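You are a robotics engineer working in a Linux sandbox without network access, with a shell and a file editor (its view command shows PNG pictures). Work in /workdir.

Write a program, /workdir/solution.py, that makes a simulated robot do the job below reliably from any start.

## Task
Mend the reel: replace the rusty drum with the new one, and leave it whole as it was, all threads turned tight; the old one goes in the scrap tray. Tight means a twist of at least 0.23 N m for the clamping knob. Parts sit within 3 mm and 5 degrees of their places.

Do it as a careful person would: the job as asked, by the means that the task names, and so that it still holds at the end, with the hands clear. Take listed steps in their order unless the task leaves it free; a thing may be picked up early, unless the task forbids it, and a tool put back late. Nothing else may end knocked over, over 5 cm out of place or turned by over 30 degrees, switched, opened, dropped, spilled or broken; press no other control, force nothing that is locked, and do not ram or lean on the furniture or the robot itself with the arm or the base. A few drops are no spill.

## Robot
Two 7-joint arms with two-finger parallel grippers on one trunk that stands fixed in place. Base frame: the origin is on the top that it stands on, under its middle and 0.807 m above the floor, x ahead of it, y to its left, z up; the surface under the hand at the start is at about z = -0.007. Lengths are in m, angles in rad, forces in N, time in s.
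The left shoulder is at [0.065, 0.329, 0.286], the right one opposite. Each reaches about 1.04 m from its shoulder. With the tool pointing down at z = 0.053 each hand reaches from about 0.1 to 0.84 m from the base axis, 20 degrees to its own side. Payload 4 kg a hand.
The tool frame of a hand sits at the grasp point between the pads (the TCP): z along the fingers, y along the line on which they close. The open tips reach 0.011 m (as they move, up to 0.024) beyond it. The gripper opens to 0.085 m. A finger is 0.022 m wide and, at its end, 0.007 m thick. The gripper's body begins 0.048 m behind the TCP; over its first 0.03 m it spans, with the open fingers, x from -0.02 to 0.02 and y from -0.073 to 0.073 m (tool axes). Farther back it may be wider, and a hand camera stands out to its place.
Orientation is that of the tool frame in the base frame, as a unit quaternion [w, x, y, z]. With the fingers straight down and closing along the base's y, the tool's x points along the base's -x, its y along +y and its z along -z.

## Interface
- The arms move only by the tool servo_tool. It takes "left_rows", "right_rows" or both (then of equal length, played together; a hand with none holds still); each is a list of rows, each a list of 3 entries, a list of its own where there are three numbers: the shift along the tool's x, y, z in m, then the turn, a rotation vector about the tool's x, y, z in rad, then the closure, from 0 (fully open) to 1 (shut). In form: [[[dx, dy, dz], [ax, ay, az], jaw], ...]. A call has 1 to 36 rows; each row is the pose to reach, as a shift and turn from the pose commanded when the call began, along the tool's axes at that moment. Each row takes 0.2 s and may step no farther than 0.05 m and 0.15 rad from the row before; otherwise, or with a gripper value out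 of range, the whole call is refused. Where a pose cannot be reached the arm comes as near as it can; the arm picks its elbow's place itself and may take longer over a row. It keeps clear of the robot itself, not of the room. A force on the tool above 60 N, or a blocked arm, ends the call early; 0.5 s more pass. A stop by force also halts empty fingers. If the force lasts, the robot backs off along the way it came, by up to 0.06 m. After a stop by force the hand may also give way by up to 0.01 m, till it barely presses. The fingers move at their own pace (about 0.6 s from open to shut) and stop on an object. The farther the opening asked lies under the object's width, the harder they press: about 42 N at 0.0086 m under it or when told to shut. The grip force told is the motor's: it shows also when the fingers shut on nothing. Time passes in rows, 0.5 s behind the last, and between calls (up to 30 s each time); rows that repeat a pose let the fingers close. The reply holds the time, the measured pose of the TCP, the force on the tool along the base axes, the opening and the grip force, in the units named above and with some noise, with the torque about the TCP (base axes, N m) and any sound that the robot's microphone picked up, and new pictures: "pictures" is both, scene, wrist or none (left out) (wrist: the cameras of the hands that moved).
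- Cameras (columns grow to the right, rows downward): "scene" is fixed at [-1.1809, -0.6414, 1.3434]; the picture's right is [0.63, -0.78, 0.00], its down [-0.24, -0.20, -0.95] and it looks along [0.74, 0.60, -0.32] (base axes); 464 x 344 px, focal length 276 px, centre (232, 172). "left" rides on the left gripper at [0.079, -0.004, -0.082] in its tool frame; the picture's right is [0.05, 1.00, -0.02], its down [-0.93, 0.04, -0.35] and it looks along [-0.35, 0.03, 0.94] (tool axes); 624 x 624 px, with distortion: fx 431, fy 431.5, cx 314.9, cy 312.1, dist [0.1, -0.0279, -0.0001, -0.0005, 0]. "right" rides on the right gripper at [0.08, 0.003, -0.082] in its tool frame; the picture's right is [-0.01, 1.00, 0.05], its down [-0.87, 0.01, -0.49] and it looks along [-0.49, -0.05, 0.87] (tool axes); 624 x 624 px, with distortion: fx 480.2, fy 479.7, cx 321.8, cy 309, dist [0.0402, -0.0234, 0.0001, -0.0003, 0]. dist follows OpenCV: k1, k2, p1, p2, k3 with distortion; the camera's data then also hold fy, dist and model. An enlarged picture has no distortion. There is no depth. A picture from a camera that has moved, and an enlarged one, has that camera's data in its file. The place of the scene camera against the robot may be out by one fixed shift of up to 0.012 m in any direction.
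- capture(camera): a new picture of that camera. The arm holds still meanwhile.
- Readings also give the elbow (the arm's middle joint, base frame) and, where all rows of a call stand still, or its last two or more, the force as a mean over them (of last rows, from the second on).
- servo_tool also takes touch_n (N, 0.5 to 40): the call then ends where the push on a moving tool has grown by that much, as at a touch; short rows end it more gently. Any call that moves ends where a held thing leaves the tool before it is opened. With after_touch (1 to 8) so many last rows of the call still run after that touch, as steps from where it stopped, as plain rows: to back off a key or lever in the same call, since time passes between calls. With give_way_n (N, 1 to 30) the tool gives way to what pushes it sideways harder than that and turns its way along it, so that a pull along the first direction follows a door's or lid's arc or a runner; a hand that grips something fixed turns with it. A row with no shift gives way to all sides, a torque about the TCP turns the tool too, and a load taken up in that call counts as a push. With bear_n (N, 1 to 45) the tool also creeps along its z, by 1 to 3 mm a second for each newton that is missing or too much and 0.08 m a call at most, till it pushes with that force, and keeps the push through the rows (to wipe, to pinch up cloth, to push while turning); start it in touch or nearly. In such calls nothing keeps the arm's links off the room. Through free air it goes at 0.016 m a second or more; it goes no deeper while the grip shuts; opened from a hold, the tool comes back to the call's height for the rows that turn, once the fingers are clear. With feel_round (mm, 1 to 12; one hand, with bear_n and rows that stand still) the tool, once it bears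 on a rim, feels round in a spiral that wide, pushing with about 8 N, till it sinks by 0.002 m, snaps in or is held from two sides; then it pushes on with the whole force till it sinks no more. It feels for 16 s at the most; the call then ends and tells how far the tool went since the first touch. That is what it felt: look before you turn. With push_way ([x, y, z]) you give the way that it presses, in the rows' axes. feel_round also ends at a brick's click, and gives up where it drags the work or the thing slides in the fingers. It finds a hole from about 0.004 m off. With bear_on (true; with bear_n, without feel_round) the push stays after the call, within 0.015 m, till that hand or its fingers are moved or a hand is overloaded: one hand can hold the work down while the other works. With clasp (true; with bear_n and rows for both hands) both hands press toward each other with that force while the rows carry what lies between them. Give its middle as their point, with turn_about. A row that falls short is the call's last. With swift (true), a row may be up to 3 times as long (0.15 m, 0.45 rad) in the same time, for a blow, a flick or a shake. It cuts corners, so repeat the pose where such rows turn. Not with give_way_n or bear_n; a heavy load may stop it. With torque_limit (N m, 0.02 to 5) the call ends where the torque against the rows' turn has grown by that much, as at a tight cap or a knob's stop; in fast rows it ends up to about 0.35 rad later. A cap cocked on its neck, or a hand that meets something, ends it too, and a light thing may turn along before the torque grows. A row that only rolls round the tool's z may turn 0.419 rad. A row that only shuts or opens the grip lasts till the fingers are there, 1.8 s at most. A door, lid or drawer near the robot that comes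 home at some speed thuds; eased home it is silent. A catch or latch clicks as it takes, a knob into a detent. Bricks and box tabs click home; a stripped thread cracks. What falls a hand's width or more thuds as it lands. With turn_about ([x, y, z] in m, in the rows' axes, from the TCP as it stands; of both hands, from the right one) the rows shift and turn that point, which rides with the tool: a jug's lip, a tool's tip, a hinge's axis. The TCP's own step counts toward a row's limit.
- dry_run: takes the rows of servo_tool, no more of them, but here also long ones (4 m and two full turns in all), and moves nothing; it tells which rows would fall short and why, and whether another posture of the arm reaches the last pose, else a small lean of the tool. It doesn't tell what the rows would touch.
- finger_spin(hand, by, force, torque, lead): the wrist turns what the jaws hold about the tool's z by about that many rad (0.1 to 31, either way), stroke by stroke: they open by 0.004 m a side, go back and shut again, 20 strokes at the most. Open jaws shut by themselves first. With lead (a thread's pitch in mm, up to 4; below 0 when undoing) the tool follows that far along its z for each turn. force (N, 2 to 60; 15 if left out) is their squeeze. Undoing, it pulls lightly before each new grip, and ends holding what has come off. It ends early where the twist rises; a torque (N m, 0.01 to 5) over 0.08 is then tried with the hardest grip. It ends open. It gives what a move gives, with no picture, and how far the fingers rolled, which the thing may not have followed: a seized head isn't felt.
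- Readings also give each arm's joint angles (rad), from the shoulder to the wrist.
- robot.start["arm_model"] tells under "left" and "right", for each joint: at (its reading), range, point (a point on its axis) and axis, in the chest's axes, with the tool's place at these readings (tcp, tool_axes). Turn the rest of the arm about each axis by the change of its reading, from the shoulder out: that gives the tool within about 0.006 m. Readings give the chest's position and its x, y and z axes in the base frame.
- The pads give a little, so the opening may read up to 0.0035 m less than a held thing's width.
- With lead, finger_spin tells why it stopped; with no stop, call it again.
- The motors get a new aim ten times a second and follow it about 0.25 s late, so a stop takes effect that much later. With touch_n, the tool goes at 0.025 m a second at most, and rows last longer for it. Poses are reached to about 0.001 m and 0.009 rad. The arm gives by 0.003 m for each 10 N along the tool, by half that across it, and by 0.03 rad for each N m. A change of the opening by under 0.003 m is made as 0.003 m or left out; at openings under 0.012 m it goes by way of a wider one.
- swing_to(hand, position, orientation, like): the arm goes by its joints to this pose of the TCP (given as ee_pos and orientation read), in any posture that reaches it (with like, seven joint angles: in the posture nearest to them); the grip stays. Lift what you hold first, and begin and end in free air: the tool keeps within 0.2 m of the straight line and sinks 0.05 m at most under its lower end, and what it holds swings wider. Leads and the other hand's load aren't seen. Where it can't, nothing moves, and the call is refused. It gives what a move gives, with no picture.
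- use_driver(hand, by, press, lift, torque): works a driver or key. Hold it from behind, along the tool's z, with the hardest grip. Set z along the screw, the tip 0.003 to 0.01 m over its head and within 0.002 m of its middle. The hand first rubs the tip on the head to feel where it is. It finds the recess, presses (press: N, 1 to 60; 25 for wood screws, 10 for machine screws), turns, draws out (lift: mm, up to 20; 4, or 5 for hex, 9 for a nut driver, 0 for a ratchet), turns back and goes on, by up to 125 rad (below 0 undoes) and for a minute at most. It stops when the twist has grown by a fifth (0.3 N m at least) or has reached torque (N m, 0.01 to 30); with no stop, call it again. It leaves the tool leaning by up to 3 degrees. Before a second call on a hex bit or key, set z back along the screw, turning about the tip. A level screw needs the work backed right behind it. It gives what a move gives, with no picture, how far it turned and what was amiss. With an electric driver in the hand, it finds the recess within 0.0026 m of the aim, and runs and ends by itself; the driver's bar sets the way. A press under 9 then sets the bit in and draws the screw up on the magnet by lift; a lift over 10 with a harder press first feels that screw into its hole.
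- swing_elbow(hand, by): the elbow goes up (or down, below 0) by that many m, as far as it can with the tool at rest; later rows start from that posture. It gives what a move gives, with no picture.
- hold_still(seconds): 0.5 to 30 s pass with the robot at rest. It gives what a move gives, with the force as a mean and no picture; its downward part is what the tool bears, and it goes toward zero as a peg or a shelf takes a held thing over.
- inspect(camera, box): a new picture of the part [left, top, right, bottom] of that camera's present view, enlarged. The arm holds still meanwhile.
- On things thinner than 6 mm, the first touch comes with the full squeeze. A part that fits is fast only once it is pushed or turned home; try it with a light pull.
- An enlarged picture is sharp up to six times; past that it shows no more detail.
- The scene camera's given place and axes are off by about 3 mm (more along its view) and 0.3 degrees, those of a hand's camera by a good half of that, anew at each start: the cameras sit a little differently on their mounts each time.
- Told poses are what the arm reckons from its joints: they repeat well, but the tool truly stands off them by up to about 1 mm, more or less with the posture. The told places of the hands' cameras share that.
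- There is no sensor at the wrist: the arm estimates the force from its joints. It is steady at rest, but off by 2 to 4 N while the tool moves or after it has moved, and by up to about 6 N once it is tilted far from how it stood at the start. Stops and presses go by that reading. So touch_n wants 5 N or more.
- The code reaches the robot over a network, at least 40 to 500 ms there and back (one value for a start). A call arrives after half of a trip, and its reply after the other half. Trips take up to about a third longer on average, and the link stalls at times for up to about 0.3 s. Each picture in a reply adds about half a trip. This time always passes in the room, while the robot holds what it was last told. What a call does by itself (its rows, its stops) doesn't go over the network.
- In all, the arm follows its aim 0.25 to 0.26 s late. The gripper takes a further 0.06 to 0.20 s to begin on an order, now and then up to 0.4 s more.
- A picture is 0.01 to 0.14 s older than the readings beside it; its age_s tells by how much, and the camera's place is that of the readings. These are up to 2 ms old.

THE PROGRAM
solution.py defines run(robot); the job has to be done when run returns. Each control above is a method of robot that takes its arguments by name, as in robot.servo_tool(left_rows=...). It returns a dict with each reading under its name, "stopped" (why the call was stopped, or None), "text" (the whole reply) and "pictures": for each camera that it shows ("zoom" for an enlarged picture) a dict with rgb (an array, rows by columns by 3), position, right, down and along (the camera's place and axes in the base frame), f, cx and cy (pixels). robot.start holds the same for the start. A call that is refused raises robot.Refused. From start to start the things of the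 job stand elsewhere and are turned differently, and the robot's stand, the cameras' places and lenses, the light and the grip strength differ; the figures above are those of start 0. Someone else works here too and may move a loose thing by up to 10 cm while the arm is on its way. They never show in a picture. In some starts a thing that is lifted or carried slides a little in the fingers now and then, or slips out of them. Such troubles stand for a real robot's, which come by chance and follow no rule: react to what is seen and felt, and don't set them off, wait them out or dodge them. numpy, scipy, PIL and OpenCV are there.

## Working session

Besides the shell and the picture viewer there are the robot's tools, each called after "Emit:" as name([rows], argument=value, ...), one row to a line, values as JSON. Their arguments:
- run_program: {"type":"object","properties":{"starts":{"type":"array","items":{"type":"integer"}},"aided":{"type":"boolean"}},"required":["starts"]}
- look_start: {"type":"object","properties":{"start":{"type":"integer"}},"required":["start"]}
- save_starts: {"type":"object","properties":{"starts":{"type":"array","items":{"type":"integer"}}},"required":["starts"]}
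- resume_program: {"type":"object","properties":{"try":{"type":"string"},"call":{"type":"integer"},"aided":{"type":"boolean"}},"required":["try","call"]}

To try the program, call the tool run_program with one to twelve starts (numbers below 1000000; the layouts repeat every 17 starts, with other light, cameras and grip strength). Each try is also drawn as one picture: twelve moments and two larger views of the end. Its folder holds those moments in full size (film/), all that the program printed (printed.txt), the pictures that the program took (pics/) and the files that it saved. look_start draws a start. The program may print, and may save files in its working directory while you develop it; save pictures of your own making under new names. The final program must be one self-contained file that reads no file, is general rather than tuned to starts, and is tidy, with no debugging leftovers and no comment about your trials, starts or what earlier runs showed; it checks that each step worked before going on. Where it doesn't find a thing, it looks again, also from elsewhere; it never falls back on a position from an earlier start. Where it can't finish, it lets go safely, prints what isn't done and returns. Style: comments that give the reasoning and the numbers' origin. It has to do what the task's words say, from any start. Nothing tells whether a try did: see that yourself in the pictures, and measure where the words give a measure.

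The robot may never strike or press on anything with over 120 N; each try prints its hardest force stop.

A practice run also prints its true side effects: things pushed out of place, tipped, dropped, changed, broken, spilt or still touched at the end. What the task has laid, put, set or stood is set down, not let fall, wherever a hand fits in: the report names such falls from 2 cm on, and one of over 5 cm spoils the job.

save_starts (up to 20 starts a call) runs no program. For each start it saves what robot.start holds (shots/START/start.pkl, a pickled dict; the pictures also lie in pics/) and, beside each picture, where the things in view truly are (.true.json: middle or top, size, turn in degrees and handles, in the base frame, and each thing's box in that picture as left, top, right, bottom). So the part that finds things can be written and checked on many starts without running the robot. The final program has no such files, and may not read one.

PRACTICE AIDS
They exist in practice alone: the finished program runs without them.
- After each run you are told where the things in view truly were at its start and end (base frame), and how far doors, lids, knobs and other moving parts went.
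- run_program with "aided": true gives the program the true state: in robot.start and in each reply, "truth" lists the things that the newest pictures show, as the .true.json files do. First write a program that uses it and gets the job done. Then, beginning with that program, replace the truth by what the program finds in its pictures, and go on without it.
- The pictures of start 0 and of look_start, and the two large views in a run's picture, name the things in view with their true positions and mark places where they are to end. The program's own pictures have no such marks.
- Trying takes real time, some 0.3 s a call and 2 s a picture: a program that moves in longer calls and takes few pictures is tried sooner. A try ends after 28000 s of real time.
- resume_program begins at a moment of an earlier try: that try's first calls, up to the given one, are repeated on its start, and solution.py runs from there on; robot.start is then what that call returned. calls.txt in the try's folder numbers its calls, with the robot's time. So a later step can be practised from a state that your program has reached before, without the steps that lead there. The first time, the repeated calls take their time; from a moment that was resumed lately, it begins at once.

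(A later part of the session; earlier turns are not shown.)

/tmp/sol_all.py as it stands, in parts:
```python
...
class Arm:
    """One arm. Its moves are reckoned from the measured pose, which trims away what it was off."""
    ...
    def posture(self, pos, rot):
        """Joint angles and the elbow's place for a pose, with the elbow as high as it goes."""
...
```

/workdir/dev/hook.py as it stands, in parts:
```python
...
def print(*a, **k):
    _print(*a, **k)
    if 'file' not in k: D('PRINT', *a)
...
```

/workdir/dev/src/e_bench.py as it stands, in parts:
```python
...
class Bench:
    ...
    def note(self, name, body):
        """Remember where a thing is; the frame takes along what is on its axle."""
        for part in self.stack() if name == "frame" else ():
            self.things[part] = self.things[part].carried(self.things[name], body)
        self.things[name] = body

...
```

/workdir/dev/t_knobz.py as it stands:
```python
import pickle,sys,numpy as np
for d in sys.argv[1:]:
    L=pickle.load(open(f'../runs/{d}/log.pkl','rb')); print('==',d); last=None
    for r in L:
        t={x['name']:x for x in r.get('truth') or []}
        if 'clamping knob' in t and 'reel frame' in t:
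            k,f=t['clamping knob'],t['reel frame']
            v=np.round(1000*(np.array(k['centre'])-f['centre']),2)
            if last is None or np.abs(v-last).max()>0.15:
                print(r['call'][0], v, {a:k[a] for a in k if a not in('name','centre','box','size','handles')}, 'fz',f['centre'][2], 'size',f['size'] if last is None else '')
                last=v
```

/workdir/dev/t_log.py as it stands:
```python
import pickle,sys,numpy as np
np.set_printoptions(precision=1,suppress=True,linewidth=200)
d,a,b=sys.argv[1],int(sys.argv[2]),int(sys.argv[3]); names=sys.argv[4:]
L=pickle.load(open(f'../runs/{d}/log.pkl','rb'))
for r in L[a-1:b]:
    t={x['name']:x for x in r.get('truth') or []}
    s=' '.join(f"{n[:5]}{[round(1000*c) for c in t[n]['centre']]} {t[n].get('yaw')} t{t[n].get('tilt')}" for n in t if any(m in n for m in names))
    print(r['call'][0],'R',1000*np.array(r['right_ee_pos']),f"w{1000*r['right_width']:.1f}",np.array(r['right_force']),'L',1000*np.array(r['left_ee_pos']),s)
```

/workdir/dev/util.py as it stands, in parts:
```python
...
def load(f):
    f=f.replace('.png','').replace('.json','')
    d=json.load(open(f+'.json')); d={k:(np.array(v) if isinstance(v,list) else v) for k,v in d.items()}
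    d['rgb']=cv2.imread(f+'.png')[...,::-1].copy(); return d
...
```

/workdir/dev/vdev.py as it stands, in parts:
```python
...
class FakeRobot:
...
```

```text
start 21: the program ran to its end; ended at 1285 s after 558 calls; force stops 0; side effects: none; picture: runs/026_start21/film.png
truly, at the start (base frame, m): reel frame middle [0.202, 0.009, 0.029], turned -78.0 degrees; strap spool middle [0.202, 0.009, 0.029], turned -78.0 degrees; side plate middle [0.202, 0.009, 0.048], turned -78.0 degrees; reel scrap top [0.264, 0.299, -0.003], turned -107.0 degrees; reel leaflet middle [0.61, -0.011, 0.261], turned -95.0 degrees; leaflet riser middle [0.592, -0.01, 0.061], turned -95.0 degrees; reel parts board middle [0.278, -0.28, 0.002], turned -108.0 degrees; punch lever middle [0.62, 0.45, 0.278], turned to -0.0 degrees (shut 0.0, open 60.0); label roll lid middle [0.671, -0.353, 0.092], turned to -0.0 degrees (shut 0.0, open 100.0); postage label printer middle [0.625, -0.355, 0.04], turned -87.0 degrees; scrap tray middle [0.264, 0.299, 0.006], turned -107.0 degrees; punch pins middle [0.63, 0.451, 0.069], slid to -0.0 (shut 0.0, open 0.015); punch waste drawer middle [0.525, 0.446, 0.006], slid to 0.0 (shut 0.0, open 0.118); heavy hole punch middle [0.561, 0.447, 0.045], turned -87.0 degrees; postage label printer plug middle [0.783, -0.428, 0.162], turned -87.0 degrees
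truly, at the end (base frame, m): reel frame middle [0.2, 0.008, 0.029], turned -78.0 degrees; strap spool middle [0.201, 0.008, 0.029], turned -84.0 degrees; side plate middle [0.201, 0.008, 0.048], turned -78.0 degrees; clamping knob middle [0.2, 0.008, 0.058], turned 2.0 degrees; rusty drum middle [0.267, 0.302, 0.005], turned -79.0 degrees; reel scrap top [0.264, 0.299, -0.003], turned -107.0 degrees; receipt pad middle [0.286, -0.602, -0.004], turned -84.0 degrees; small blue t-shirt middle [0.114, -0.781, 0.027], its own corners (two of the hem, then the upper outer ends) [[0.034, -0.793, -0.005], [0.105, -0.778, -0.005], [0.167, -0.877, -0.006], [0.055, -0.708, -0.006]], the middle of its top edge [0.202, -0.801, 0.001], 19% lying open; calculator clear key middle [0.256, -0.743, 0.007], slid to -0.0 (shut 0.0, open 0.002); calculator one key middle [0.285, -0.74, 0.01], slid to -0.0 (shut 0.0, open 0.002); calculator four key middle [0.313, -0.737, 0.013], slid to -0.0 (shut 0.0, open 0.002); calculator zero key middle [0.259, -0.773, 0.007], slid to -0.0 (shut 0.0, open 0.002); calculator seven key middle [0.342, -0.733, 0.016], slid to -0.0 (shut 0.0, open 0.002); calculator two key middle [0.288, -0.77, 0.01], slid to -0.0 (shut 0.0, open 0.002); calculator five key middle [0.317, -0.766, 0.013], slid to -0.0 (shut 0.0, open 0.002); calculator equals key middle [0.263, -0.803, 0.007], slid to -0.0 (shut 0.0, open 0.002)
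truly, parts that move: punch lever turns from 0 (shut) to 60 (open) degrees: -0 at the start, -0 to -0 on the way, -0 at the end; label roll lid turns from 0 (shut) to 100 (open) degrees: -0 at the start, -0 to -0 on the way, -0 at the end; punch pins slides from 0 (shut) to 15 (open) mm: -0 at the start, -0 to -0 on the way, -0 at the end; punch waste drawer slides from 0 (shut) to 118 (open) mm: 0 at the start, 0 to 0 on the way, 0 at the end; postage label printer print button slides from 0 (shut) to 2 (open) mm: -0 at the start, -0 to -0 on the way, -0 at the end; calculator seven key slides from 0 (shut) to 2 (open) mm: -0 at the start, -0 to -0 on the way, -0 at the end; calculator four key slides from 0 (shut) to 2 (open) mm: -0 at the start, -0 to -0 on the way, -0 at the end; calculator clear key slides from 0 (shut) to 2 (open) mm: -0 at the start, -0 to -0 on the way, -0 at the end
the spool stopped 34 mm over its place; trying again
the spool stopped 34 mm over its place; trying again
The reel is mended.
calls 558 pictures 76

start 22: the program ran to its end; ended at 152 s after 46 calls; force stops 0; side effects: none; picture: runs/026_start22/film.png
truly, at the start (base frame, m): reel frame middle [0.318, -0.041, 0.027], turned -52.0 degrees; new drum middle [0.316, -0.299, 0.008], turned 56.0 degrees; strap spool middle [0.318, -0.041, 0.028], turned -52.0 degrees; side plate middle [0.318, -0.041, 0.045], turned -52.0 degrees; reel scrap top [0.232, 0.204, -0.003], turned -73.0 degrees; reel leaflet middle [0.578, -0.079, 0.261], turned -86.0 degrees; leaflet riser middle [0.559, -0.08, 0.06], turned -86.0 degrees; postage label printer print button middle [0.614, -0.47, 0.088], slid to -0.0 (shut 0.0, open 0.002); label roll lid middle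 [0.689, -0.438, 0.091], turned to -0.0 degrees (shut 0.0, open 100.0); reel parts board middle [0.284, -0.335, 0.001], turned -85.0 degrees; punch lever middle [0.626, 0.364, 0.269], turned to -0.0 degrees (shut 0.0, open 60.0); postage label printer middle [0.643, -0.441, 0.039], turned -87.0 degrees; postage label printer plug middle [0.802, -0.512, 0.162], turned -87.0 degrees; scrap tray middle [0.232, 0.204, 0.006], turned -73.0 degrees; punch pins middle [0.636, 0.365, 0.067], slid to -0.0 (shut 0.0, open 0.015)
truly, at the end (base frame, m): reel frame middle [0.318, -0.041, 0.027], turned -52.0 degrees; new drum middle [0.316, -0.299, 0.008], turned 56.0 degrees; reel scrap top [0.232, 0.204, -0.003], turned -73.0 degrees; receipt pad middle [0.308, -0.692, -0.005], turned -84.0 degrees; reel parts board middle [0.284, -0.335, 0.001], turned -85.0 degrees; small blue t-shirt middle [0.137, -0.873, 0.027], its own corners (two of the hem, then the upper outer ends) [[0.058, -0.886, -0.006], [0.129, -0.87, -0.006], [0.192, -0.968, -0.006], [0.078, -0.801, -0.006]], the middle of its top edge [0.226, -0.892, 0.001], 19% lying open
truly, parts that move: postage label printer print button slides from 0 (shut) to 2 (open) mm: -0 at the start, -0 to -0 on the way, -0 at the end; label roll lid turns from 0 (shut) to 100 (open) degrees: -0 at the start, -0 to -0 on the way, -0 at the end; punch lever turns from 0 (shut) to 60 (open) degrees: -0 at the start, -0 to -0 on the way, -0 at the end; punch pins slides from 0 (shut) to 15 (open) mm: -0 at the start, -0 to -0 on the way, -0 at the end; punch waste drawer slides from 0 (shut) to 115 (open) mm: 0 at the start, 0 to 0 on the way, 0 at the end; top left bench drawer slides from 0 (shut) to 450 (open) mm: 0 at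 the start, 0 to 0 on the way, 0 at the end
the hands have no room to hold the frame and turn the knob; trying again
the hands have no room to hold the frame and turn the knob; trying again
the hands have no room to hold the frame and turn the knob; trying again
the hands have no room to hold the frame and turn the knob; trying again
the hands have no room to hold the frame and turn the knob; trying again
the hands have no room to hold the frame and turn the knob; trying again
the hands have no room to hold the frame and turn the knob; trying again
the hands have no room to hold the frame and turn the knob; trying again
the hands have no room to hold the frame and turn the knob; trying again
the hands have no room to hold the frame and turn the knob; trying again
Giving up, as the knob could not be brought to the bench. Not done: take the knob off; take the side plate off; take the spool off; put the rusty drum in the scrap tray; put the new drum on; put the spool back; put the side plate back; put the knob back and tighten it.
calls 46 pictures 14

start 24: the program ran to its end; ended at 1054 s after 426 calls; force stops 0; side effects: none; picture: runs/026_start24/film.png
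truly, at the start (base frame, m): reel frame middle [0.272, 0.27, 0.029], turned -95.0 degrees; new drum middle [0.221, -0.056, 0.009], turned 120.0 degrees; strap spool middle [0.272, 0.27, 0.03], turned -95.0 degrees; side plate middle [0.272, 0.27, 0.049], turned -95.0 degrees; clamping knob middle [0.272, 0.27, 0.059], turned -95.0 degrees; reel scrap top [0.325, 0.513, -0.002], turned -90.0 degrees; reel leaflet middle [0.598, 0.175, 0.261], turned -98.0 degrees; leaflet riser middle [0.58, 0.177, 0.061], turned -98.0 degrees; punch lever middle [0.696, 0.639, 0.267], turned to -0.0 degrees (shut 0.0, open 60.0); scrap tray middle [0.325, 0.513, 0.008], turned -90.0 degrees; label roll lid middle [0.636, -0.164, 0.087], turned to -0.0 degrees (shut 0.0, open 100.0); reel parts board middle [0.293, -0.09, 0.003], turned -96.0 degrees; postage label printer middle [0.592, -0.16, 0.038], turned -95.0 degrees; punch waste drawer middle [0.606, 0.648, 0.005], slid to 0.0 (shut 0.0, open 0.114); punch pins middle [0.707, 0.638, 0.067], slid to -0.0 (shut 0.0, open 0.015); heavy hole punch middle [0.641, 0.644, 0.043], turned -95.0 degrees
truly, at the end (base frame, m): reel frame middle [0.273, 0.269, 0.029], turned -93.0 degrees; strap spool middle [0.274, 0.269, 0.03], turned -86.0 degrees; side plate middle [0.273, 0.269, 0.049], turned -93.0 degrees; clamping knob middle [0.273, 0.269, 0.059], turned -95.0 degrees; calculator minus key middle [0.2, -0.583, 0.011], slid to -0.0 (shut 0.0, open 0.002); calculator three key middle [0.2, -0.553, 0.011], slid to -0.0 (shut 0.0, open 0.002); calculator plus key middle [0.171, -0.582, 0.008], slid to -0.0 (shut 0.0, open 0.002); calculator equals key middle [0.171, -0.552, 0.008], slid to -0.0 (shut 0.0, open 0.002);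 calculator times key middle [0.229, -0.584, 0.014], slid to -0.0 (shut 0.0, open 0.002); calculator six key middle [0.229, -0.554, 0.014], slid to -0.0 (shut 0.0, open 0.002); calculator two key middle [0.201, -0.523, 0.011], slid to -0.0 (shut 0.0, open 0.002); calculator zero key middle [0.172, -0.522, 0.008], slid to -0.0 (shut 0.0, open 0.002); calculator five key middle [0.23, -0.524, 0.014], slid to -0.0 (shut 0.0, open 0.002); calculator divide key middle [0.258, -0.584, 0.017], slid to -0.0 (shut 0.0, open 0.002); calculator nine key middle [0.258, -0.554, 0.017], slid to -0.0 (shut 0.0, open 0.002); calculator one key middle [0.202, -0.493, 0.011], slid to -0.0 (shut 0.0, open 0.002)
truly, parts that move: punch lever turns from 0 (shut) to 60 (open) degrees: -0 at the start, -0 to -0 on the way, -0 at the end; label roll lid turns from 0 (shut) to 100 (open) degrees: -0 at the start, -0 to -0 on the way, -0 at the end; punch waste drawer slides from 0 (shut) to 114 (open) mm: 0 at the start, 0 to 0 on the way, 0 at the end; punch pins slides from 0 (shut) to 15 (open) mm: -0 at the start, -0 to -0 on the way, -0 at the end; top left bench drawer slides from 0 (shut) to 450 (open) mm: 0 at the start, 0 to 0 on the way, 0 at the end; postage label printer print button slides from 0 (shut) to 2 (open) mm: -0 at the start, -0 to -0 on the way, -0 at the end; postal scale tare button slides from 0 (shut) to 2 (open) mm: -0 at the start, -0 to -0 on the way, -0 at the end; calculator seven key slides from 0 (shut) to 2 (open) mm: -0 at the start, -0 to -0 on the way, -0 at the end
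The reel is mended.
calls 426 pictures 54

start 26: the program ran to its end; ended at 463 s after 136 calls; force stops 0; side effects: pressed on bench with the arm or base; picture: runs/026_start26/film.png
truly, at the start (base frame, m): reel frame middle [0.248, -0.044, 0.033], turned -67.0 degrees; new drum middle [0.218, -0.324, 0.014], turned -32.0 degrees; strap spool middle [0.248, -0.044, 0.034], turned -67.0 degrees; side plate middle [0.248, -0.044, 0.052], turned -67.0 degrees; clamping knob middle [0.248, -0.044, 0.063], turned -17.0 degrees; reel scrap top [0.167, 0.159, 0.003], turned -87.0 degrees; punch waste drawer middle [0.46, 0.361, 0.011], slid to 0.0 (shut 0.0, open 0.117); punch lever middle [0.554, 0.362, 0.281], turned to -0.0 degrees (shut 0.0, open 60.0); heavy hole punch middle [0.496, 0.362, 0.05], turned -89.0 degrees; punch pins middle [0.565, 0.362, 0.074], slid to -0.0 (shut 0.0, open 0.015); reel leaflet middle [0.551, -0.106, 0.267], turned -96.0 degrees; scrap tray middle [0.167, 0.159, 0.013], turned -87.0 degrees; leaflet riser middle [0.533, -0.104, 0.067], turned -96.0 degrees; reel parts board middle [0.259, -0.335, 0.008], turned -86.0 degrees; postage label printer print button middle [0.499, -0.471, 0.093], slid to -0.0 (shut 0.0, open 0.002); label roll lid middle [0.576, -0.443, 0.097], turned to -0.0 degrees (shut 0.0, open 100.0)
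truly, at the end (base frame, m): reel frame middle [0.248, -0.044, 0.033], turned -67.0 degrees; new drum middle [0.218, -0.324, 0.014], turned -32.0 degrees; strap spool middle [0.248, -0.044, 0.034], turned -67.0 degrees; side plate middle [0.248, -0.044, 0.052], turned -67.0 degrees; clamping knob middle [0.248, -0.044, 0.063], turned -17.0 degrees; reel scrap top [0.167, 0.159, 0.003], turned -87.0 degrees; receipt pad middle [0.182, -0.677, 0.002], turned -86.0 degrees; calculator four key middle [0.204, -0.812, 0.019], slid to -0.0 (shut 0.0, open 0.002); calculator seven key middle [0.233, -0.81, 0.022], slid to -0.0 (shut 0.0, open 0.002); calculator one key middle [0.175, -0.815, 0.016], slid to -0.0 (shut 0.0, open 0.002); calculator clear key middle [0.146, -0.817, 0.013], slid to -0.0 (shut 0.0, open 0.002); reel parts board middle [0.259, -0.335, 0.008], turned -86.0 degrees; calculator five key middle [0.206, -0.842, 0.019], slid to -0.0 (shut 0.0, open 0.002); calculator two key middle [0.177, -0.844, 0.016], slid to -0.0 (shut 0.0, open 0.002); calculator zero key middle [0.148, -0.847, 0.013], slid to -0.0 (shut 0.0, open 0.002); postal scale tare button middle [0.406, -0.739, 0.027], slid to -0.0 (shut 0.0, open 0.002)
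truly, parts that move: punch waste drawer slides from 0 (shut) to 117 (open) mm: 0 at the start, 0 to 0 on the way, 0 at the end; punch lever turns from 0 (shut) to 60 (open) degrees: -0 at the start, -0 to -0 on the way, -0 at the end; punch pins slides from 0 (shut) to 15 (open) mm: -0 at the start, -0 to -0 on the way, -0 at the end; postage label printer print button slides from 0 (shut) to 2 (open) mm: -0 at the start, -0 to -0 on the way, -0 at the end; label roll lid turns from 0 (shut) to 100 (open) degrees: -0 at the start, -0 to -0 on the way, -0 at the end; calculator four key slides from 0 (shut) to 2 (open) mm: -0 at the start, -0 to -0 on the way, -0 at the end; calculator seven key slides from 0 (shut) to 2 (open) mm: -0 at the start, -0 to -0 on the way, -0 at the end; calculator one key slides from 0 (shut) to 2 (open) mm: -0 at the start, -0 to -0 on the way, -0 at the end
 upper arm leant on something, up to 38 N']
  [97] ['the left upper arm leant on something, up to 68 N', 'stopped in row 3 (left hand): the arm was blocked (upper arm on something outside); the commanded pose is now the measured one']
the left arm was stopped: stopped in row 3 (left hand): the arm was blocked (upper arm on something outside); the commanded pose is now the measured one; trying again
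  [105] ['the left upper arm leant on something, up to 38 N']
  [106] ['the left upper arm leant on something, up to 68 N', 'stopped in row 3 (left hand): the arm was blocked (upper arm on something outside); the commanded pose is now the measured one']
the left arm was stopped: stopped in row 3 (left hand): the arm was blocked (upper arm on something outside); the commanded pose is now the measured one; trying again
  [114] ['the left upper arm leant on something, up to 39 N']
  [115] ['the left upper arm leant on something, up to 67 N', 'stopped in row 3 (left hand): the arm was blocked (upper arm on something outside); the commanded pose is now the measured one']
  [116] ['the left upper arm leant on something, up to 6 N']
the left arm was stopped: stopped in row 3 (left hand): the arm was blocked (upper arm on something outside); the commanded pose is now the measured one; trying again
  [123] ['the left upper arm leant on something, up to 33 N']
  [124] ['the left upper arm leant on something, up to 67 N', 'stopped in row 3 (left hand): the arm was blocked (upper arm on something outside); the commanded pose is now the measured one']
  [125] ['the left upper arm leant on something, up to 5 N']
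the left arm was stopped: stopped in row 3 (left hand): the arm was blocked (upper arm on something outside); the commanded pose is now the measured one; trying again
  [132] ['the left upper arm leant on something, up to 34 N']
  [133] ['the left upper arm leant on something, up to 67 N', 'stopped in row 3 (left hand): the arm was blocked (upper arm on something outside); the commanded pose is now the measured one']
the left arm was stopped: stopped in row 3 (left hand): the arm was blocked (upper arm on something outside); the commanded pose is now the measured one; trying again
Giving up, as the knob could not be brought to the bench. Not done: take the knob off; take the side plate off; take the spool off; put the rusty drum in the scrap tray; put the new drum on; put the spool back; put the side plate back; put the knob back and tighten it.
calls 136 pictures 24

start 28: the program ran to its end; ended at 1653 s after 701 calls; force stops 0; side effects: none; picture: runs/026_start28/film.png
truly, at the start (base frame, m): reel frame middle [0.225, -0.021, 0.025], turned -86.0 degrees; new drum middle [0.206, -0.38, 0.006], turned -45.0 degrees; strap spool middle [0.225, -0.021, 0.026], turned -86.0 degrees; side plate middle [0.225, -0.021, 0.044], turned -86.0 degrees; clamping knob middle [0.225, -0.021, 0.054], turned -86.0 degrees; reel scrap top [0.248, 0.178, -0.005], turned -113.0 degrees; reel leaflet middle [0.594, -0.134, 0.259], turned -99.0 degrees; reel parts board middle [0.263, -0.375, 0.0], turned -83.0 degrees; leaflet riser middle [0.576, -0.131, 0.059], turned -99.0 degrees; postage label printer print button middle [0.539, -0.495, 0.082], slid to -0.0 (shut 0.0, open 0.002); label roll lid middle [0.614, -0.471, 0.085], turned to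 -0.0 degrees (shut 0.0, open 100.0); postage label printer middle [0.57, -0.469, 0.035], turned -92.0 degrees; scrap tray middle [0.248, 0.178, 0.005], turned -113.0 degrees; punch lever middle [0.624, 0.334, 0.266], turned to -0.0 degrees (shut 0.0, open 60.0); alkaline battery middle [0.057, -0.225, -0.002], turned -83.0 degrees
truly, at the end (base frame, m): reel frame middle [0.232, -0.038, 0.025], turned -91.0 degrees; strap spool middle [0.231, -0.037, 0.026], turned -99.0 degrees; side plate middle [0.232, -0.038, 0.044], turned -91.0 degrees; clamping knob middle [0.232, -0.038, 0.054], turned 2.0 degrees; rusty drum middle [0.25, 0.183, 0.002], turned -84.0 degrees; reel scrap top [0.248, 0.178, -0.005], turned -113.0 degrees; receipt pad middle [0.213, -0.689, -0.006], turned -89.0 degrees; reel parts board middle [0.263, -0.375, 0.0], turned -83.0 degrees; calculator clear key middle [0.172, -0.828, 0.005], slid to -0.0 (shut 0.0, open 0.002); small blue t-shirt middle [0.028, -0.855, 0.025], its own corners (two of the hem, then the upper outer ends) [[-0.052, -0.861, -0.007], [0.019, -0.851, -0.008], [0.073, -0.954, -0.008], [-0.025, -0.777, -0.008]], the middle of its top edge [0.114, -0.881, -0.001], 19% lying open; postal scale tare button middle [0.435, -0.761, 0.019], slid to -0.0 (shut 0.0, open 0.002); desk calculator middle [0.243, -0.87, 0.005], turned -88.0 degrees
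truly, parts that move: postage label printer print button slides from 0 (shut) to 2 (open) mm: -0 at the start, -0 to -0 on the way, -0 at the end; label roll lid turns from 0 (shut) to 100 (open) degrees: -0 at the start, -0 to -0 on the way, -0 at the end; punch lever turns from 0 (shut) to 60 (open) degrees: -0 at the start, -0 to -0 on the way, -0 at the end; calculator four key slides from 0 (shut) to 2 (open) mm: -0 at the start, -0 to -0 on the way, -0 at the end; calculator one key slides from 0 (shut) to 2 (open) mm: -0 at the start, -0 to -0 on the way, -0 at the end; calculator clear key slides from 0 (shut) to 2 (open) mm: -0 at the start, -0 to -0 on the way, -0 at the end; calculator five key slides from 0 (shut) to 2 (open) mm: -0 at the start, -0 to -0 on the way, -0 at the end; calculator two key slides from 0 (shut) to 2 (open) mm: -0 at the start, -0 to -0 on the way, -0 at the end
the knob has not come up its thread; trying again
the knob has not come up its thread; trying again
the knob has not come up its thread; trying again
the knob has not come up its thread; trying again
the knob has not come up its thread; trying again
the new drum no longer sits square in the fingers; trying again
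The reel is mended.
calls 701 pictures 75

start 29: the program ran to its end; ended at 931 s after 413 calls; force stops 0; side effects: none; picture: runs/026_start29/film.png
truly, at the start (base frame, m): reel frame middle [0.25, -0.054, 0.034], turned -55.0 degrees; new drum middle [0.25, -0.242, 0.015], turned -163.0 degrees; strap spool middle [0.25, -0.054, 0.035], turned -55.0 degrees; side plate middle [0.25, -0.054, 0.053], turned -55.0 degrees; clamping knob middle [0.25, -0.054, 0.064], turned -180.0 degrees; reel scrap top [0.239, 0.249, 0.004], turned -85.0 degrees; reel leaflet middle [0.552, -0.101, 0.267], turned -99.0 degrees; leaflet riser middle [0.534, -0.098, 0.067], turned -99.0 degrees; reel parts board middle [0.24, -0.32, 0.008], turned -105.0 degrees; label roll lid middle [0.567, -0.475, 0.093], turned to -0.0 degrees (shut 0.0, open 100.0); postage label printer middle [0.523, -0.47, 0.044], turned -96.0 degrees; scrap tray middle [0.239, 0.249, 0.015], turned -85.0 degrees; punch lever middle [0.644, 0.327, 0.271], turned to -0.0 degrees (shut 0.0, open 60.0); punch waste drawer middle [0.554, 0.337, 0.011], slid to 0.0 (shut 0.0, open 0.113); postage label printer plug middle [0.667, -0.567, 0.169], turned -96.0 degrees; heavy hole punch middle [0.588, 0.333, 0.049], turned -96.0 degrees
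truly, at the end (base frame, m): reel frame middle [0.25, -0.056, 0.034], turned -54.0 degrees; strap spool middle [0.25, -0.057, 0.035], turned -83.0 degrees; side plate middle [0.249, -0.056, 0.053], turned -54.0 degrees; clamping knob middle [0.25, -0.056, 0.063], turned 55.0 degrees; rusty drum middle [0.238, 0.251, 0.012], turned -84.0 degrees; reel scrap top [0.239, 0.249, 0.004], turned -85.0 degrees; receipt pad middle [0.15, -0.659, 0.002], turned -93.0 degrees; calculator seven key middle [0.184, -0.797, 0.023], slid to -0.0 (shut 0.0, open 0.002); calculator four key middle [0.155, -0.796, 0.02], slid to -0.0 (shut 0.0, open 0.002); calculator one key middle [0.126, -0.795, 0.017], slid to -0.0 (shut 0.0, open 0.002); calculator clear key middle [0.097, -0.794, 0.014], slid to -0.0 (shut 0.0, open 0.002); calculator eight key middle [0.182, -0.827, 0.023], slid to -0.0 (shut 0.0, open 0.002); calculator five key middle [0.153, -0.826, 0.02], slid to -0.0 (shut 0.0, open 0.002); postal scale tare button middle [0.365, -0.749, 0.027], slid to -0.0 (shut 0.0, open 0.002); calculator two key middle [0.125, -0.825, 0.017], slid to -0.0 (shut 0.0, open 0.002); calculator zero key middle [0.096, -0.824, 0.014], slid to -0.0 (shut 0.0, open 0.002)
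truly, parts that move: label roll lid turns from 0 (shut) to 100 (open) degrees: -0 at the start, -0 to -0 on the way, -0 at the end; punch lever turns from 0 (shut) to 60 (open) degrees: -0 at the start, -0 to -0 on the way, -0 at the end; punch waste drawer slides from 0 (shut) to 113 (open) mm: 0 at the start, 0 to 0 on the way, 0 at the end; calculator one key slides from 0 (shut) to 2 (open) mm: -0 at the start, -0 to -0 on the way, -0 at the end; calculator clear key slides from 0 (shut) to 2 (open) mm: -0 at the start, -0 to -0 on the way, -0 at the end; calculator two key slides from 0 (shut) to 2 (open) mm: -0 at the start, -0 to -0 on the way, -0 at the end; calculator three key slides from 0 (shut) to 2 (open) mm: -0 at the start, -0 to -0 on the way, -0 at the end; calculator equals key slides from 0 (shut) to 2 (open) mm: -0 at the start, -0 to -0 on the way, -0 at the end
the fingers shut to 0.018 m, not on the spool; trying again
the spool was not where it had been; trying again
The reel is mended.
calls 413 pictures 56

start 30: the program ran to its end; ended at 956 s after 425 calls; force stops 0; side effects: none; picture: runs/026_start30/film.png
truly, at the start (base frame, m): reel frame middle [0.287, 0.272, 0.027], turned -135.0 degrees; new drum middle [0.267, -0.011, 0.008], turned 144.0 degrees; strap spool middle [0.287, 0.272, 0.028], turned -135.0 degrees; side plate middle [0.287, 0.272, 0.046], turned -135.0 degrees; reel scrap top [0.271, 0.496, -0.003], turned -91.0 degrees; punch lever middle [0.693, 0.637, 0.274], turned to -0.0 degrees (shut 0.0, open 60.0); reel leaflet middle [0.61, 0.191, 0.26], turned -103.0 degrees; punch waste drawer middle [0.599, 0.646, 0.005], slid to 0.0 (shut 0.0, open 0.117); punch pins middle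 [0.703, 0.636, 0.068], slid to -0.0 (shut 0.0, open 0.015); leaflet riser middle [0.592, 0.195, 0.06], turned -103.0 degrees; scrap tray middle [0.271, 0.496, 0.007], turned -91.0 degrees; heavy hole punch middle [0.635, 0.643, 0.044], turned -96.0 degrees; reel parts board middle [0.276, -0.059, 0.001], turned -89.0 degrees; postage label printer print button middle [0.546, -0.184, 0.087], slid to -0.0 (shut 0.0, open 0.002); label roll lid middle [0.625, -0.165, 0.09], turned to -0.0 degrees (shut 0.0, open 100.0); postage label printer middle [0.579, -0.161, 0.039], turned -96.0 degrees
truly, at the end (base frame, m): reel frame middle [0.29, 0.27, 0.027], turned -138.0 degrees; strap spool middle [0.29, 0.27, 0.028], turned -130.0 degrees; side plate middle [0.29, 0.27, 0.046], turned -138.0 degrees; clamping knob middle [0.29, 0.27, 0.056], turned 137.0 degrees; rusty drum middle [0.274, 0.495, 0.004], turned -105.0 degrees; reel scrap top [0.271, 0.496, -0.003], turned -91.0 degrees; calculator minus key middle [0.183, -0.58, 0.01], slid to -0.0 (shut 0.0, open 0.002); calculator times key middle [0.212, -0.581, 0.013], slid to -0.0 (shut 0.0, open 0.002); calculator three key middle [0.184, -0.55, 0.01], slid to -0.0 (shut 0.0, open 0.002); calculator six key middle [0.213, -0.551, 0.013], slid to -0.0 (shut 0.0, open 0.002); calculator plus key middle [0.154, -0.58, 0.007], slid to -0.0 (shut 0.0, open 0.002); calculator divide key middle [0.241, -0.582, 0.016], slid to -0.0 (shut 0.0, open 0.002); calculator equals key middle [0.155, -0.55, 0.007], slid to -0.0 (shut 0.0, open 0.002); calculator nine key middle [0.242, -0.552, 0.016], slid to -0.0 (shut 0.0, open 0.002); calculator two key middle [0.185, -0.52, 0.01], slid to -0.0 (shut 0.0, open 0.002); calculator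 five key middle [0.214, -0.521, 0.013], slid to -0.0 (shut 0.0, open 0.002)
truly, parts that move: punch lever turns from 0 (shut) to 60 (open) degrees: -0 at the start, -0 to -0 on the way, -0 at the end; punch waste drawer slides from 0 (shut) to 117 (open) mm: 0 at the start, 0 to 0 on the way, 0 at the end; punch pins slides from 0 (shut) to 15 (open) mm: -0 at the start, -0 to -0 on the way, -0 at the end; postage label printer print button slides from 0 (shut) to 2 (open) mm: -0 at the start, -0 to -0 on the way, -0 at the end; label roll lid turns from 0 (shut) to 100 (open) degrees: -0 at the start, -0 to -0 on the way, -0 at the end; top left bench drawer slides from 0 (shut) to 450 (open) mm: 0 at the start, 0 to 0 on the way, 0 at the end; postal scale tare button slides from 0 (shut) to 2 (open) mm: -0 at the start, -0 to -0 on the way, -0 at the end; calculator seven key slides from 0 (shut) to 2 (open) mm: -0 at the start, -0 to -0 on the way, -0 at the end
The reel is mended.
calls 425 pictures 53

start 32: the program ran to its end; ended at 499 s after 148 calls; force stops 0; side effects: pressed on bench with the arm or base; picture: runs/026_start32/film.png
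truly, at the start (base frame, m): reel frame middle [0.201, -0.037, 0.03], turned -82.0 degrees; new drum middle [0.316, -0.27, 0.01], turned -140.0 degrees; strap spool middle [0.201, -0.037, 0.031], turned -82.0 degrees; side plate middle [0.201, -0.037, 0.05], turned -82.0 degrees; clamping knob middle [0.201, -0.037, 0.062], turned -55.0 degrees; reel scrap top [0.22, 0.179, -0.002], turned -119.0 degrees; punch lever middle [0.538, 0.364, 0.27], turned to -0.0 degrees (shut 0.0, open 60.0); reel leaflet middle [0.565, -0.078, 0.261], turned -85.0 degrees; punch pins middle [0.548, 0.365, 0.067], slid to -0.0 (shut 0.0, open 0.015); reel parts board middle [0.295, -0.295, 0.003], turned -87.0 degrees; leaflet riser middle [0.547, -0.08, 0.061], turned -85.0 degrees; heavy hole punch middle [0.481, 0.362, 0.044], turned -87.0 degrees; punch waste drawer middle [0.446, 0.36, 0.006], slid to 0.0 (shut 0.0, open 0.115); alkaline battery middle [0.067, -0.225, 0.0], turned -28.0 degrees; postage label printer print button middle [0.514, -0.47, 0.088], slid to -0.0 (shut 0.0, open 0.002); label roll lid middle [0.59, -0.439, 0.092], turned to -0.0 degrees (shut 0.0, open 100.0)
truly, at the end (base frame, m): reel frame middle [0.201, -0.037, 0.03], turned -82.0 degrees; new drum middle [0.316, -0.27, 0.01], turned -140.0 degrees; strap spool middle [0.201, -0.037, 0.031], turned -82.0 degrees; side plate middle [0.201, -0.037, 0.05], turned -82.0 degrees; clamping knob middle [0.201, -0.037, 0.062], turned -55.0 degrees; reel scrap top [0.22, 0.179, -0.002], turned -119.0 degrees; receipt pad middle [0.205, -0.687, -0.004], turned -84.0 degrees; calculator four key middle [0.232, -0.822, 0.014], slid to -0.0 (shut 0.0, open 0.002); calculator one key middle [0.203,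 -0.825, 0.011], slid to -0.0 (shut 0.0, open 0.002); calculator seven key middle [0.26, -0.818, 0.017], slid to -0.0 (shut 0.0, open 0.002); calculator clear key middle [0.174, -0.828, 0.008], slid to -0.0 (shut 0.0, open 0.002); calculator five key middle [0.235, -0.852, 0.014], slid to -0.0 (shut 0.0, open 0.002); calculator two key middle [0.206, -0.855, 0.011], slid to -0.0 (shut 0.0, open 0.002); calculator eight key middle [0.264, -0.848, 0.017], slid to -0.0 (shut 0.0, open 0.002); calculator zero key middle [0.177, -0.858, 0.008], slid to -0.0 (shut 0.0, open 0.002); postage label printer print button middle [0.514, -0.47, 0.088], slid to -0.0 (shut 0.0, open 0.002)
truly, parts that move: punch lever turns from 0 (shut) to 60 (open) degrees: -0 at the start, -0 to -0 on the way, -0 at the end; punch pins slides from 0 (shut) to 15 (open) mm: -0 at the start, -0 to -0 on the way, -0 at the end; punch waste drawer slides from 0 (shut) to 115 (open) mm: 0 at the start, 0 to 0 on the way, 0 at the end; postage label printer print button slides from 0 (shut) to 2 (open) mm: -0 at the start, -0 to -0 on the way, -0 at the end; label roll lid turns from 0 (shut) to 100 (open) degrees: -0 at the start, -0 to -0 on the way, -0 at the end; calculator clear key slides from 0 (shut) to 2 (open) mm: -0 at the start, -0 to -0 on the way, -0 at the end; postal scale tare button slides from 0 (shut) to 2 (open) mm: -0 at the start, -0 to -0 on the way, -0 at the end; calculator zero key slides from 0 (shut) to 2 (open) mm: -0 at the start, -0 to -0 on the way, -0 at the end
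per arm leant on something, up to 14 N']
  [109] ['the left upper arm leant on something, up to 68 N', 'stopped in row 3 (left hand): the arm was blocked (upper arm on something outside); the commanded pose is now the measured one']
  [110] ['the left upper arm leant on something, up to 18 N']
the left arm was stopped: stopped in row 3 (left hand): the arm was blocked (upper arm on something outside); the commanded pose is now the measured one; trying again
  [117] ['the left upper arm leant on something, up to 16 N']
  [118] ['the left upper arm leant on something, up to 68 N', 'stopped in row 3 (left hand): the arm was blocked (upper arm on something outside); the commanded pose is now the measured one']
the left arm was stopped: stopped in row 3 (left hand): the arm was blocked (upper arm on something outside); the commanded pose is now the measured one; trying again
  [126] ['the left upper arm leant on something, up to 18 N']
  [127] ['the left upper arm leant on something, up to 69 N', 'stopped in row 3 (left hand): the arm was blocked (upper arm on something outside); the commanded pose is now the measured one']
the left arm was stopped: stopped in row 3 (left hand): the arm was blocked (upper arm on something outside); the commanded pose is now the measured one; trying again
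  [135] ['the left upper arm leant on something, up to 17 N']
  [136] ['the left upper arm leant on something, up to 69 N', 'stopped in row 3 (left hand): the arm was blocked (upper arm on something outside); the commanded pose is now the measured one']
the left arm was stopped: stopped in row 3 (left hand): the arm was blocked (upper arm on something outside); the commanded pose is now the measured one; trying again
  [144] ['the left upper arm leant on something, up to 15 N']
  [145] ['the left upper arm leant on something, up to 69 N', 'stopped in row 3 (left hand): the arm was blocked (upper arm on something outside); the commanded pose is now the measured one']
  [146] ['the left upper arm leant on something, up to 17 N']
the left arm was stopped: stopped in row 3 (left hand): the arm was blocked (upper arm on something outside); the commanded pose is now the measured one; trying again
Giving up, as the knob could not be brought to the bench. Not done: take the knob off; take the side plate off; take the spool off; put the rusty drum in the scrap tray; put the new drum on; put the spool back; put the side plate back; put the knob back and tighten it.
calls 148 pictures 32

start 33: the program ran to its end; ended at 646 s after 263 calls; force stops 0; side effects: none; picture: runs/026_start33/film.png
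truly, at the start (base frame, m): reel frame middle [0.253, 0.221, 0.026], turned -92.0 degrees; new drum middle [0.315, 0.038, 0.008], turned 115.0 degrees; strap spool middle [0.253, 0.221, 0.027], turned -92.0 degrees; side plate middle [0.253, 0.221, 0.045], turned -92.0 degrees; clamping knob middle [0.253, 0.221, 0.055], turned -134.0 degrees; reel scrap top [0.272, 0.441, -0.004], turned -97.0 degrees; reel leaflet middle [0.569, 0.171, 0.26], turned -96.0 degrees; punch lever middle [0.633, 0.639, 0.261], turned to -0.0 degrees (shut 0.0, open 60.0); leaflet riser middle [0.55, 0.173, 0.06], turned -96.0 degrees; postage label printer print button middle [0.52, -0.188, 0.088], slid to -0.0 (shut 0.0, open 0.002); reel parts board middle [0.299, -0.035, 0.001], turned -96.0 degrees; scrap tray middle [0.272, 0.441, 0.006], turned -97.0 degrees; label roll lid middle [0.6, -0.165, 0.092], turned to -0.0 degrees (shut 0.0, open 100.0); postage label printer middle [0.553, -0.162, 0.04], turned -94.0 degrees; punch waste drawer middle [0.544, 0.645, 0.004], slid to 0.0 (shut 0.0, open 0.112); punch pins middle [0.643, 0.639, 0.064], slid to -0.0 (shut 0.0, open 0.014)
truly, at the end (base frame, m): reel frame middle [0.254, 0.221, 0.026], turned -92.0 degrees; new drum middle [0.315, 0.038, 0.008], turned 115.0 degrees; strap spool middle [0.324, -0.227, 0.008], turned -29.0 degrees; side plate middle [0.354, 0.22, 0.011], turned -91.0 degrees; clamping knob middle [0.357, 0.218, 0.001], turned 157.0 degrees; calculator six key middle [0.202, -0.567, 0.013], slid to -0.0 (shut 0.0, open 0.002); calculator three key middle [0.173, -0.567, 0.01], slid to -0.0 (shut 0.0, open 0.002); calculator times key middle [0.202, -0.597, 0.013], slid to -0.0 (shut 0.0, open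 0.002); calculator five key middle [0.202, -0.537, 0.013], slid to -0.0 (shut 0.0, open 0.002); calculator nine key middle [0.231, -0.567, 0.016], slid to -0.0 (shut 0.0, open 0.002); calculator minus key middle [0.173, -0.597, 0.01], slid to -0.0 (shut 0.0, open 0.002); calculator two key middle [0.173, -0.537, 0.01], slid to -0.0 (shut 0.0, open 0.002); calculator divide key middle [0.231, -0.597, 0.016], slid to -0.0 (shut 0.0, open 0.002); calculator eight key middle [0.231, -0.537, 0.016], slid to -0.0 (shut 0.0, open 0.002); calculator equals key middle [0.144, -0.567, 0.007], slid to -0.0 (shut 0.0, open 0.002); calculator plus key middle [0.144, -0.597, 0.007], slid to -0.0 (shut 0.0, open 0.002)
truly, parts that move: punch lever turns from 0 (shut) to 60 (open) degrees: -0 at the start, -0 to -0 on the way, -0 at the end; postage label printer print button slides from 0 (shut) to 2 (open) mm: -0 at the start, -0 to -0 on the way, -0 at the end; label roll lid turns from 0 (shut) to 100 (open) degrees: -0 at the start, -0 to -0 on the way, -0 at the end; punch waste drawer slides from 0 (shut) to 112 (open) mm: 0 at the start, 0 to 0 on the way, 0 at the end; punch pins slides from 0 (shut) to 14 (open) mm: -0 at the start, -0 to -0 on the way, -0 at the end; postal scale tare button slides from 0 (shut) to 2 (open) mm: -0 at the start, -0 to -0 on the way, -0 at the end; calculator clear key slides from 0 (shut) to 2 (open) mm: -0 at the start, -0 to -0 on the way, -0 at the end; calculator nine key slides from 0 (shut) to 2 (open) mm: -0 at the start, -0 to -0 on the way, -0 at the end
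the tray was not where it had been; trying again
the tray was not where it had been; trying again
the tray was not where it had been; trying again
the tray was not where it had been; trying again
the tray was not where it had been; trying again
the tray was not where it had been; trying again
the tray was not where it had been; trying again
the tray was not where it had been; trying again
the tray was not where it had been; trying again
the tray was not where it had been; trying again
Giving up, as the rusty drum could not be brought to the tray. Not done: put the rusty drum in the scrap tray; put the new drum on; put the spool back; put the side plate back; put the knob back and tighten it.
calls 263 pictures 53
```

```bash
cd /workdir/dev; python3 t_knobz.py 026_start19 | cut -c1-70 | head -14; grep -E "calibrated|stroke|fit knob|hold" ../runs/026_start19/dbg.txt | cut -c1-140 | sed -n '2,12p;22,28p'; python3 t_log.py 026_start19 66 78 knob | cut -c1-140
```

```text
== 026_start19
1 [ 0.  0. 29.] {'yaw': 113.0, 'tilt': 0, 'foot_top_z': [0.051, 0.069]
65 [ 0.  0. 30.] {'yaw': 22.0, 'tilt': 0, 'foot_top_z': [0.052, 0.069]
73 [ 0.  0. 31.] {'yaw': -67.0, 'tilt': 0, 'foot_top_z': [0.053, 0.07]
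81 [ 0.  0. 32.] {'yaw': -157.0, 'tilt': 0, 'foot_top_z': [0.054, 0.07
89 [ 0.  0. 33.] {'yaw': 112.0, 'tilt': 0, 'foot_top_z': [0.055, 0.072
103 [ 0.  0. 34.] {'yaw': 158.0, 'tilt': 0, 'foot_top_z': [0.056, 0.07
111 [ 0.  0. 35.] {'yaw': 69.0, 'tilt': 0, 'foot_top_z': [0.057, 0.074
112 [ 0.  0. 34.] {'yaw': 70.0, 'tilt': 0, 'foot_top_z': [0.057, 0.074
115 [ 0.  0. 35.] {'yaw': -154.0, 'tilt': 0, 'foot_top_z': [0.057, 0.0
116 [ 0.  0. 34.] {'yaw': -153.0, 'tilt': 0, 'foot_top_z': [0.057, 0.0
119 [ 0.  0. 35.] {'yaw': -17.0, 'tilt': 0, 'foot_top_z': [0.057, 0.07
120 [ 0.  0. 34.] {'yaw': -15.0, 'tilt': 0, 'foot_top_z': [0.057, 0.07
123 [ 0.  0. 35.] {'yaw': -15.0, 'tilt': 0, 'foot_top_z': [0.057, 0.07
[39 t=127]   fit knob ok 0.78 d [0.  0.  0.1] dyaw 0.0 tilt 0.0 h 55.6 TRUE err [ 0.4  0.2 -0.8] tilt 0
[44 t=137] calibrated right [ 0.5  0.2 -5.  -3.   0.8 -0.7] [ 2.5  1.5 -0.3 -0.9 -0.9  0.2] top -3.9 scale 0.990
[52 t=169] hold [-0.8  0.3  0.1] [-1.   2.3 24.7]
[55 t=179]   fit knob ok 0.86 d [ 0.   0.1 -0.5] dyaw -0.1 tilt 0.0 h 55.1 TRUE err [ 0.6  0.1 -0.9] tilt 0
[61 t=193]   stroke None 2.36 tq -0.01 w 29.6 over 0.7 [ 0.3 -0.4  0.8] [-0.7 -0.2 -0.5] H 24.5
[65 t=202]   stroke None 2.36 tq -0.10 w 29.6 over 1.2 [-1.9 -2.3  2.1] [-0.7 -0.7 -0.4] H 24.4
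[69 t=211]   stroke None 2.36 tq -0.14 w 29.6 over 1.7 [-3.3  0.3  2.5] [-1.1 -0.4 -0.1] H 24.3
[73 t=221]   stroke None 2.36 tq -0.03 w 29.6 over 2.1 [-2.  -0.8  2.1] [-0.9 -0.4 -0.3] H 24.2
[77 t=230]   stroke None 2.35 tq -0.02 w 29.6 over 2.6 [-2.7 -2.4  2.8] [-1.1 -0.3 -0.3] H 24.1
[81 t=239]   stroke None 2.36 tq 0.00 w 29.6 over 3.1 [-2.5 -1.7  2.5] [-0.9 -0.7 -0.5] H 24.1
[85 t=248]   stroke None 2.36 tq -0.06 w 29.6 over 3.5 [-0.2 -3.7  1.4] [-0.6 -0.5 -0.5] H 24.1
[128 t=344]   stroke None 2.36 tq 0.00 w 30.8 over 8.1 [-3.8 -2.8  1.9] [-0.4 -0.6  0.2] H 24.0
[132 t=353]   stroke None 2.36 tq -0.04 w 30.8 over 8.1 [-4.4 -3.2  2.1] [-0.3 -0.5  0.7] H 24.1
[136 t=362]   stroke None 2.36 tq 0.13 w 30.4 over 8.1 [-2.  -2.1  1.2] [-0.6 -0.2  1. ] H 24.1
[141 t=372]   stroke None 2.37 tq -0.03 w 30.0 over 8.1 [-2.7 -0.2  0.7] [-0.8 -0.6  0.3] H 24.0
[145 t=379]   fit knob ok 0.88 d [ 0.3 -0.1 -2.4] dyaw 0.5 tilt 0.0 h 60.6 TRUE err [-0.1 -0.2 -0.5] tilt 0
[156 t=423] hold [ 0.8 -0.3  0.2] [-1.6  3.5 24.8]
[159 t=434]   fit knob ok 0.88 d [ 0.  0. -0.] dyaw 0.1 tilt 0.0 h 60.5 TRUE err [ 0.9 -0.5 -0.5] tilt 0
66 R [199.2 -31.1  78.8] w43.7 [ 0.4 -1.4 -0.3] L [257.6  35.9  25.9] clamp[199, -31, 61] 22.0 t0
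67 R [199.5 -30.8  78.7] w43.7 [ 2.1 -0.8  2.8] L [257.6  35.9  25.9] clamp[199, -31, 61] 22.0 t0
68 R [199.7 -30.7  78.8] w29.6 [ 3.5 -1.7  2.8] L [257.6  35.9  25.9] clamp[199, -31, 61] 22.0 t0
69 R [198.5 -31.3  79.5] w29.6 [-3.3  0.3  2.5] L [257.6  35.9  25.9] clamp[199, -31, 61] 157.0 t0
70 R [198.9 -30.9  79.7] w43.7 [-0.2 -0.6  1.6] L [257.6  35.9  25.9] clamp[199, -31, 61] 157.0 t0
71 R [199.4 -31.   79.2] w43.7 [ 1.2 -1.9  2.2] L [257.6  35.9  25.9] clamp[199, -31, 61] 157.0 t0
72 R [199.4 -30.9  79.3] w29.6 [ 1.3 -2.   2.2] L [257.6  35.9  25.9] clamp[199, -31, 61] 158.0 t0
73 R [198.7 -31.3  79.8] w29.6 [-2.  -0.8  2.1] L [257.6  35.8  25.9] clamp[199, -31, 62] -67.0 t0
74 R [199.2 -31.2  79.8] w43.7 [ 1.2 -0.5  3. ] L [257.6  35.8  25.9] clamp[199, -31, 62] -68.0 t0
75 R [200.  -30.6  79.8] w43.7 [-1.  -1.6  1.2] L [257.6  35.8  25.9] clamp[199, -31, 62] -68.0 t0
76 R [200.1 -30.7  79.9] w29.6 [-0.7 -1.8  1.4] L [257.6  35.8  25.9] clamp[199, -31, 62] -68.0 t0
77 R [198.5 -31.2  80.2] w29.6 [-2.7 -2.4  2.8] L [257.6  35.8  25.9] clamp[199, -31, 62] 67.0 t0
78 R [199.5 -31.2  80.4] w43.7 [ 1.2 -2.3  1.3] L [257.6  35.8  25.9] clamp[199, -31, 62] 67.0 t0
```

```bash
cd /workdir/dev; cat > t_elbow.py <<'E'
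from vdev import *
np.set_printoptions(precision=2)
d,a,b,h=sys.argv[1],int(sys.argv[2]),int(sys.argv[3]),sys.argv[4]
L=pickle.load(open(f'../runs/{d}/log.pkl','rb')); A=Arm(FakeRobot(L[0]),h)
for r in L[a-1:b]:
    A.note(r); q,e=A.posture(A.pos,A.rot)
    print(r['call'][0],r['call'][1][:5],A.pos,'z',A.rot[:,2],'q',A.joints,'el',np.array(r[h+'_elbow']),'pred',e,'LEAN' if 'leant' in r['text'] else '')
print(q)
E
grep -E "turning|leant" ../runs/026_start26/dbg.txt | head -3 | cut -c1-120;  grep -E "turning|leant" ../runs/026_start32/dbg.txt | head -3| cut -c1-120; python3 t_elbow.py 026_start26 46 52 left;  python3 t_elbow.py 026_start32 58 64 left
```

```text
[46 t=147] turning [0.07, -0.77, -0.34, 0.74, 0.59] 4s
[51 t=166] PRINT   [51] ['the left upper arm leant on something, up to 33 N']
[52 t=166] PRINT   [52] ['the left upper arm leant on something, up to 67 N', 'stopped in row 3 (left hand): the arm was
[44 t=141] turning [0.06, -0.33, -0.1, 0.71, -0.03] 4s
[67 t=202] turning [0.06, -0.3, -0.1, 0.72, -0.04] 4s
[72 t=221] PRINT   [72] ['the left upper arm leant on something, up to 57 N']
46 swing [0.17 0.57 0.31] z [ 0.12  0.27 -0.96] q [-1.17 -0.32 -0.01  2.15 -0.01  1.02  0.02] el [0.   0.21 0.68] pred [0.01 0.21 0.68] 
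47 servo [0.26 0.04 0.13] z [-0.3  -0.61 -0.74] q [-0.24  0.67 -0.78  2.28 -0.68  0.48 -1.5 ] el [0.31 0.4  0.62] pred [0.25 0.27 0.65] 
48 swing [0.26 0.04 0.13] z [-0.3  -0.61 -0.74] q [ 0.32  0.51  0.    2.3  -1.11  0.84 -1.04] el [0.26 0.27 0.65] pred [0.25 0.27 0.65] 
49 servo [0.26 0.04 0.13] z [-0.3  -0.61 -0.74] q [ 0.32  0.51  0.    2.3  -1.11  0.84 -1.04] el [0.26 0.27 0.65] pred [0.25 0.27 0.65] 
50 servo [0.26 0.04 0.13] z [-0.3  -0.61 -0.74] q [ 0.32  0.51  0.    2.29 -1.11  0.84 -1.04] el [0.26 0.27 0.65] pred [0.26 0.26 0.65] 
51 servo [0.26 0.04 0.04] z [-0.29 -0.61 -0.74] q [ 0.27  0.8  -0.06  2.32 -1.41  0.7  -0.61] el [0.35 0.25 0.58] pred [0.34 0.23 0.58] LEAN
52 servo [0.27 0.04 0.04] z [-0.28 -0.61 -0.74] q [ 0.28  0.8  -0.06  2.31 -1.42  0.69 -0.6 ] el [0.35 0.25 0.58] pred [0.35 0.23 0.58] LEAN
[ 0.32  0.8   0.    2.31 -1.43  0.74 -0.6 ]
58 servo [0.18 0.07 0.32] z [ 0.16 -0.36 -0.92] q [ 1.1  -0.33 -0.02  2.15 -0.02  0.92  0.04] el [0.   0.45 0.68] pred [0.   0.45 0.68] 
59 swing [0.4  0.19 0.37] z [ 0.59 -0.25 -0.76] q [ 0.4  -0.33  0.01  2.15 -0.01  0.61  0.02] el [-0.06  0.39  0.68] pred [-0.06  0.38  0.68] 
60 servo [0.4  0.19 0.37] z [ 0.59 -0.25 -0.76] q [ 0.4  -0.33  0.01  2.15 -0.01  0.61  0.02] el [-0.06  0.39  0.68] pred [-0.06  0.38  0.68] 
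61 swing [0.35 0.3  0.32] z [ 0.39 -0.04 -0.92] q [ 0.1  -0.33  0.01  2.15 -0.    0.92  0.  ] el [-0.07  0.35  0.68] pred [-0.07  0.34  0.68] 
62 servo [0.35 0.3  0.32] z [ 0.39 -0.04 -0.92] q [ 0.1  -0.33  0.    2.15  0.    0.92  0.  ] el [-0.07  0.35  0.69] pred [-0.07  0.34  0.68] 
63 swing [0.3  0.49 0.32] z [ 0.33  0.22 -0.92] q [-0.6  -0.33  0.01  2.15 -0.    0.91  0.01] el [-0.06  0.26  0.68] pred [-0.05  0.25  0.68] 
64 servo [0.3  0.49 0.32] z [ 0.32  0.22 -0.92] q [-0.6  -0.33  0.01  2.15 -0.    0.91  0.01] el [-0.06  0.26  0.68] pred [-0.05  0.25  0.68] 
[-0.6  -0.33  0.    2.15 -0.    0.91  0.01]
```

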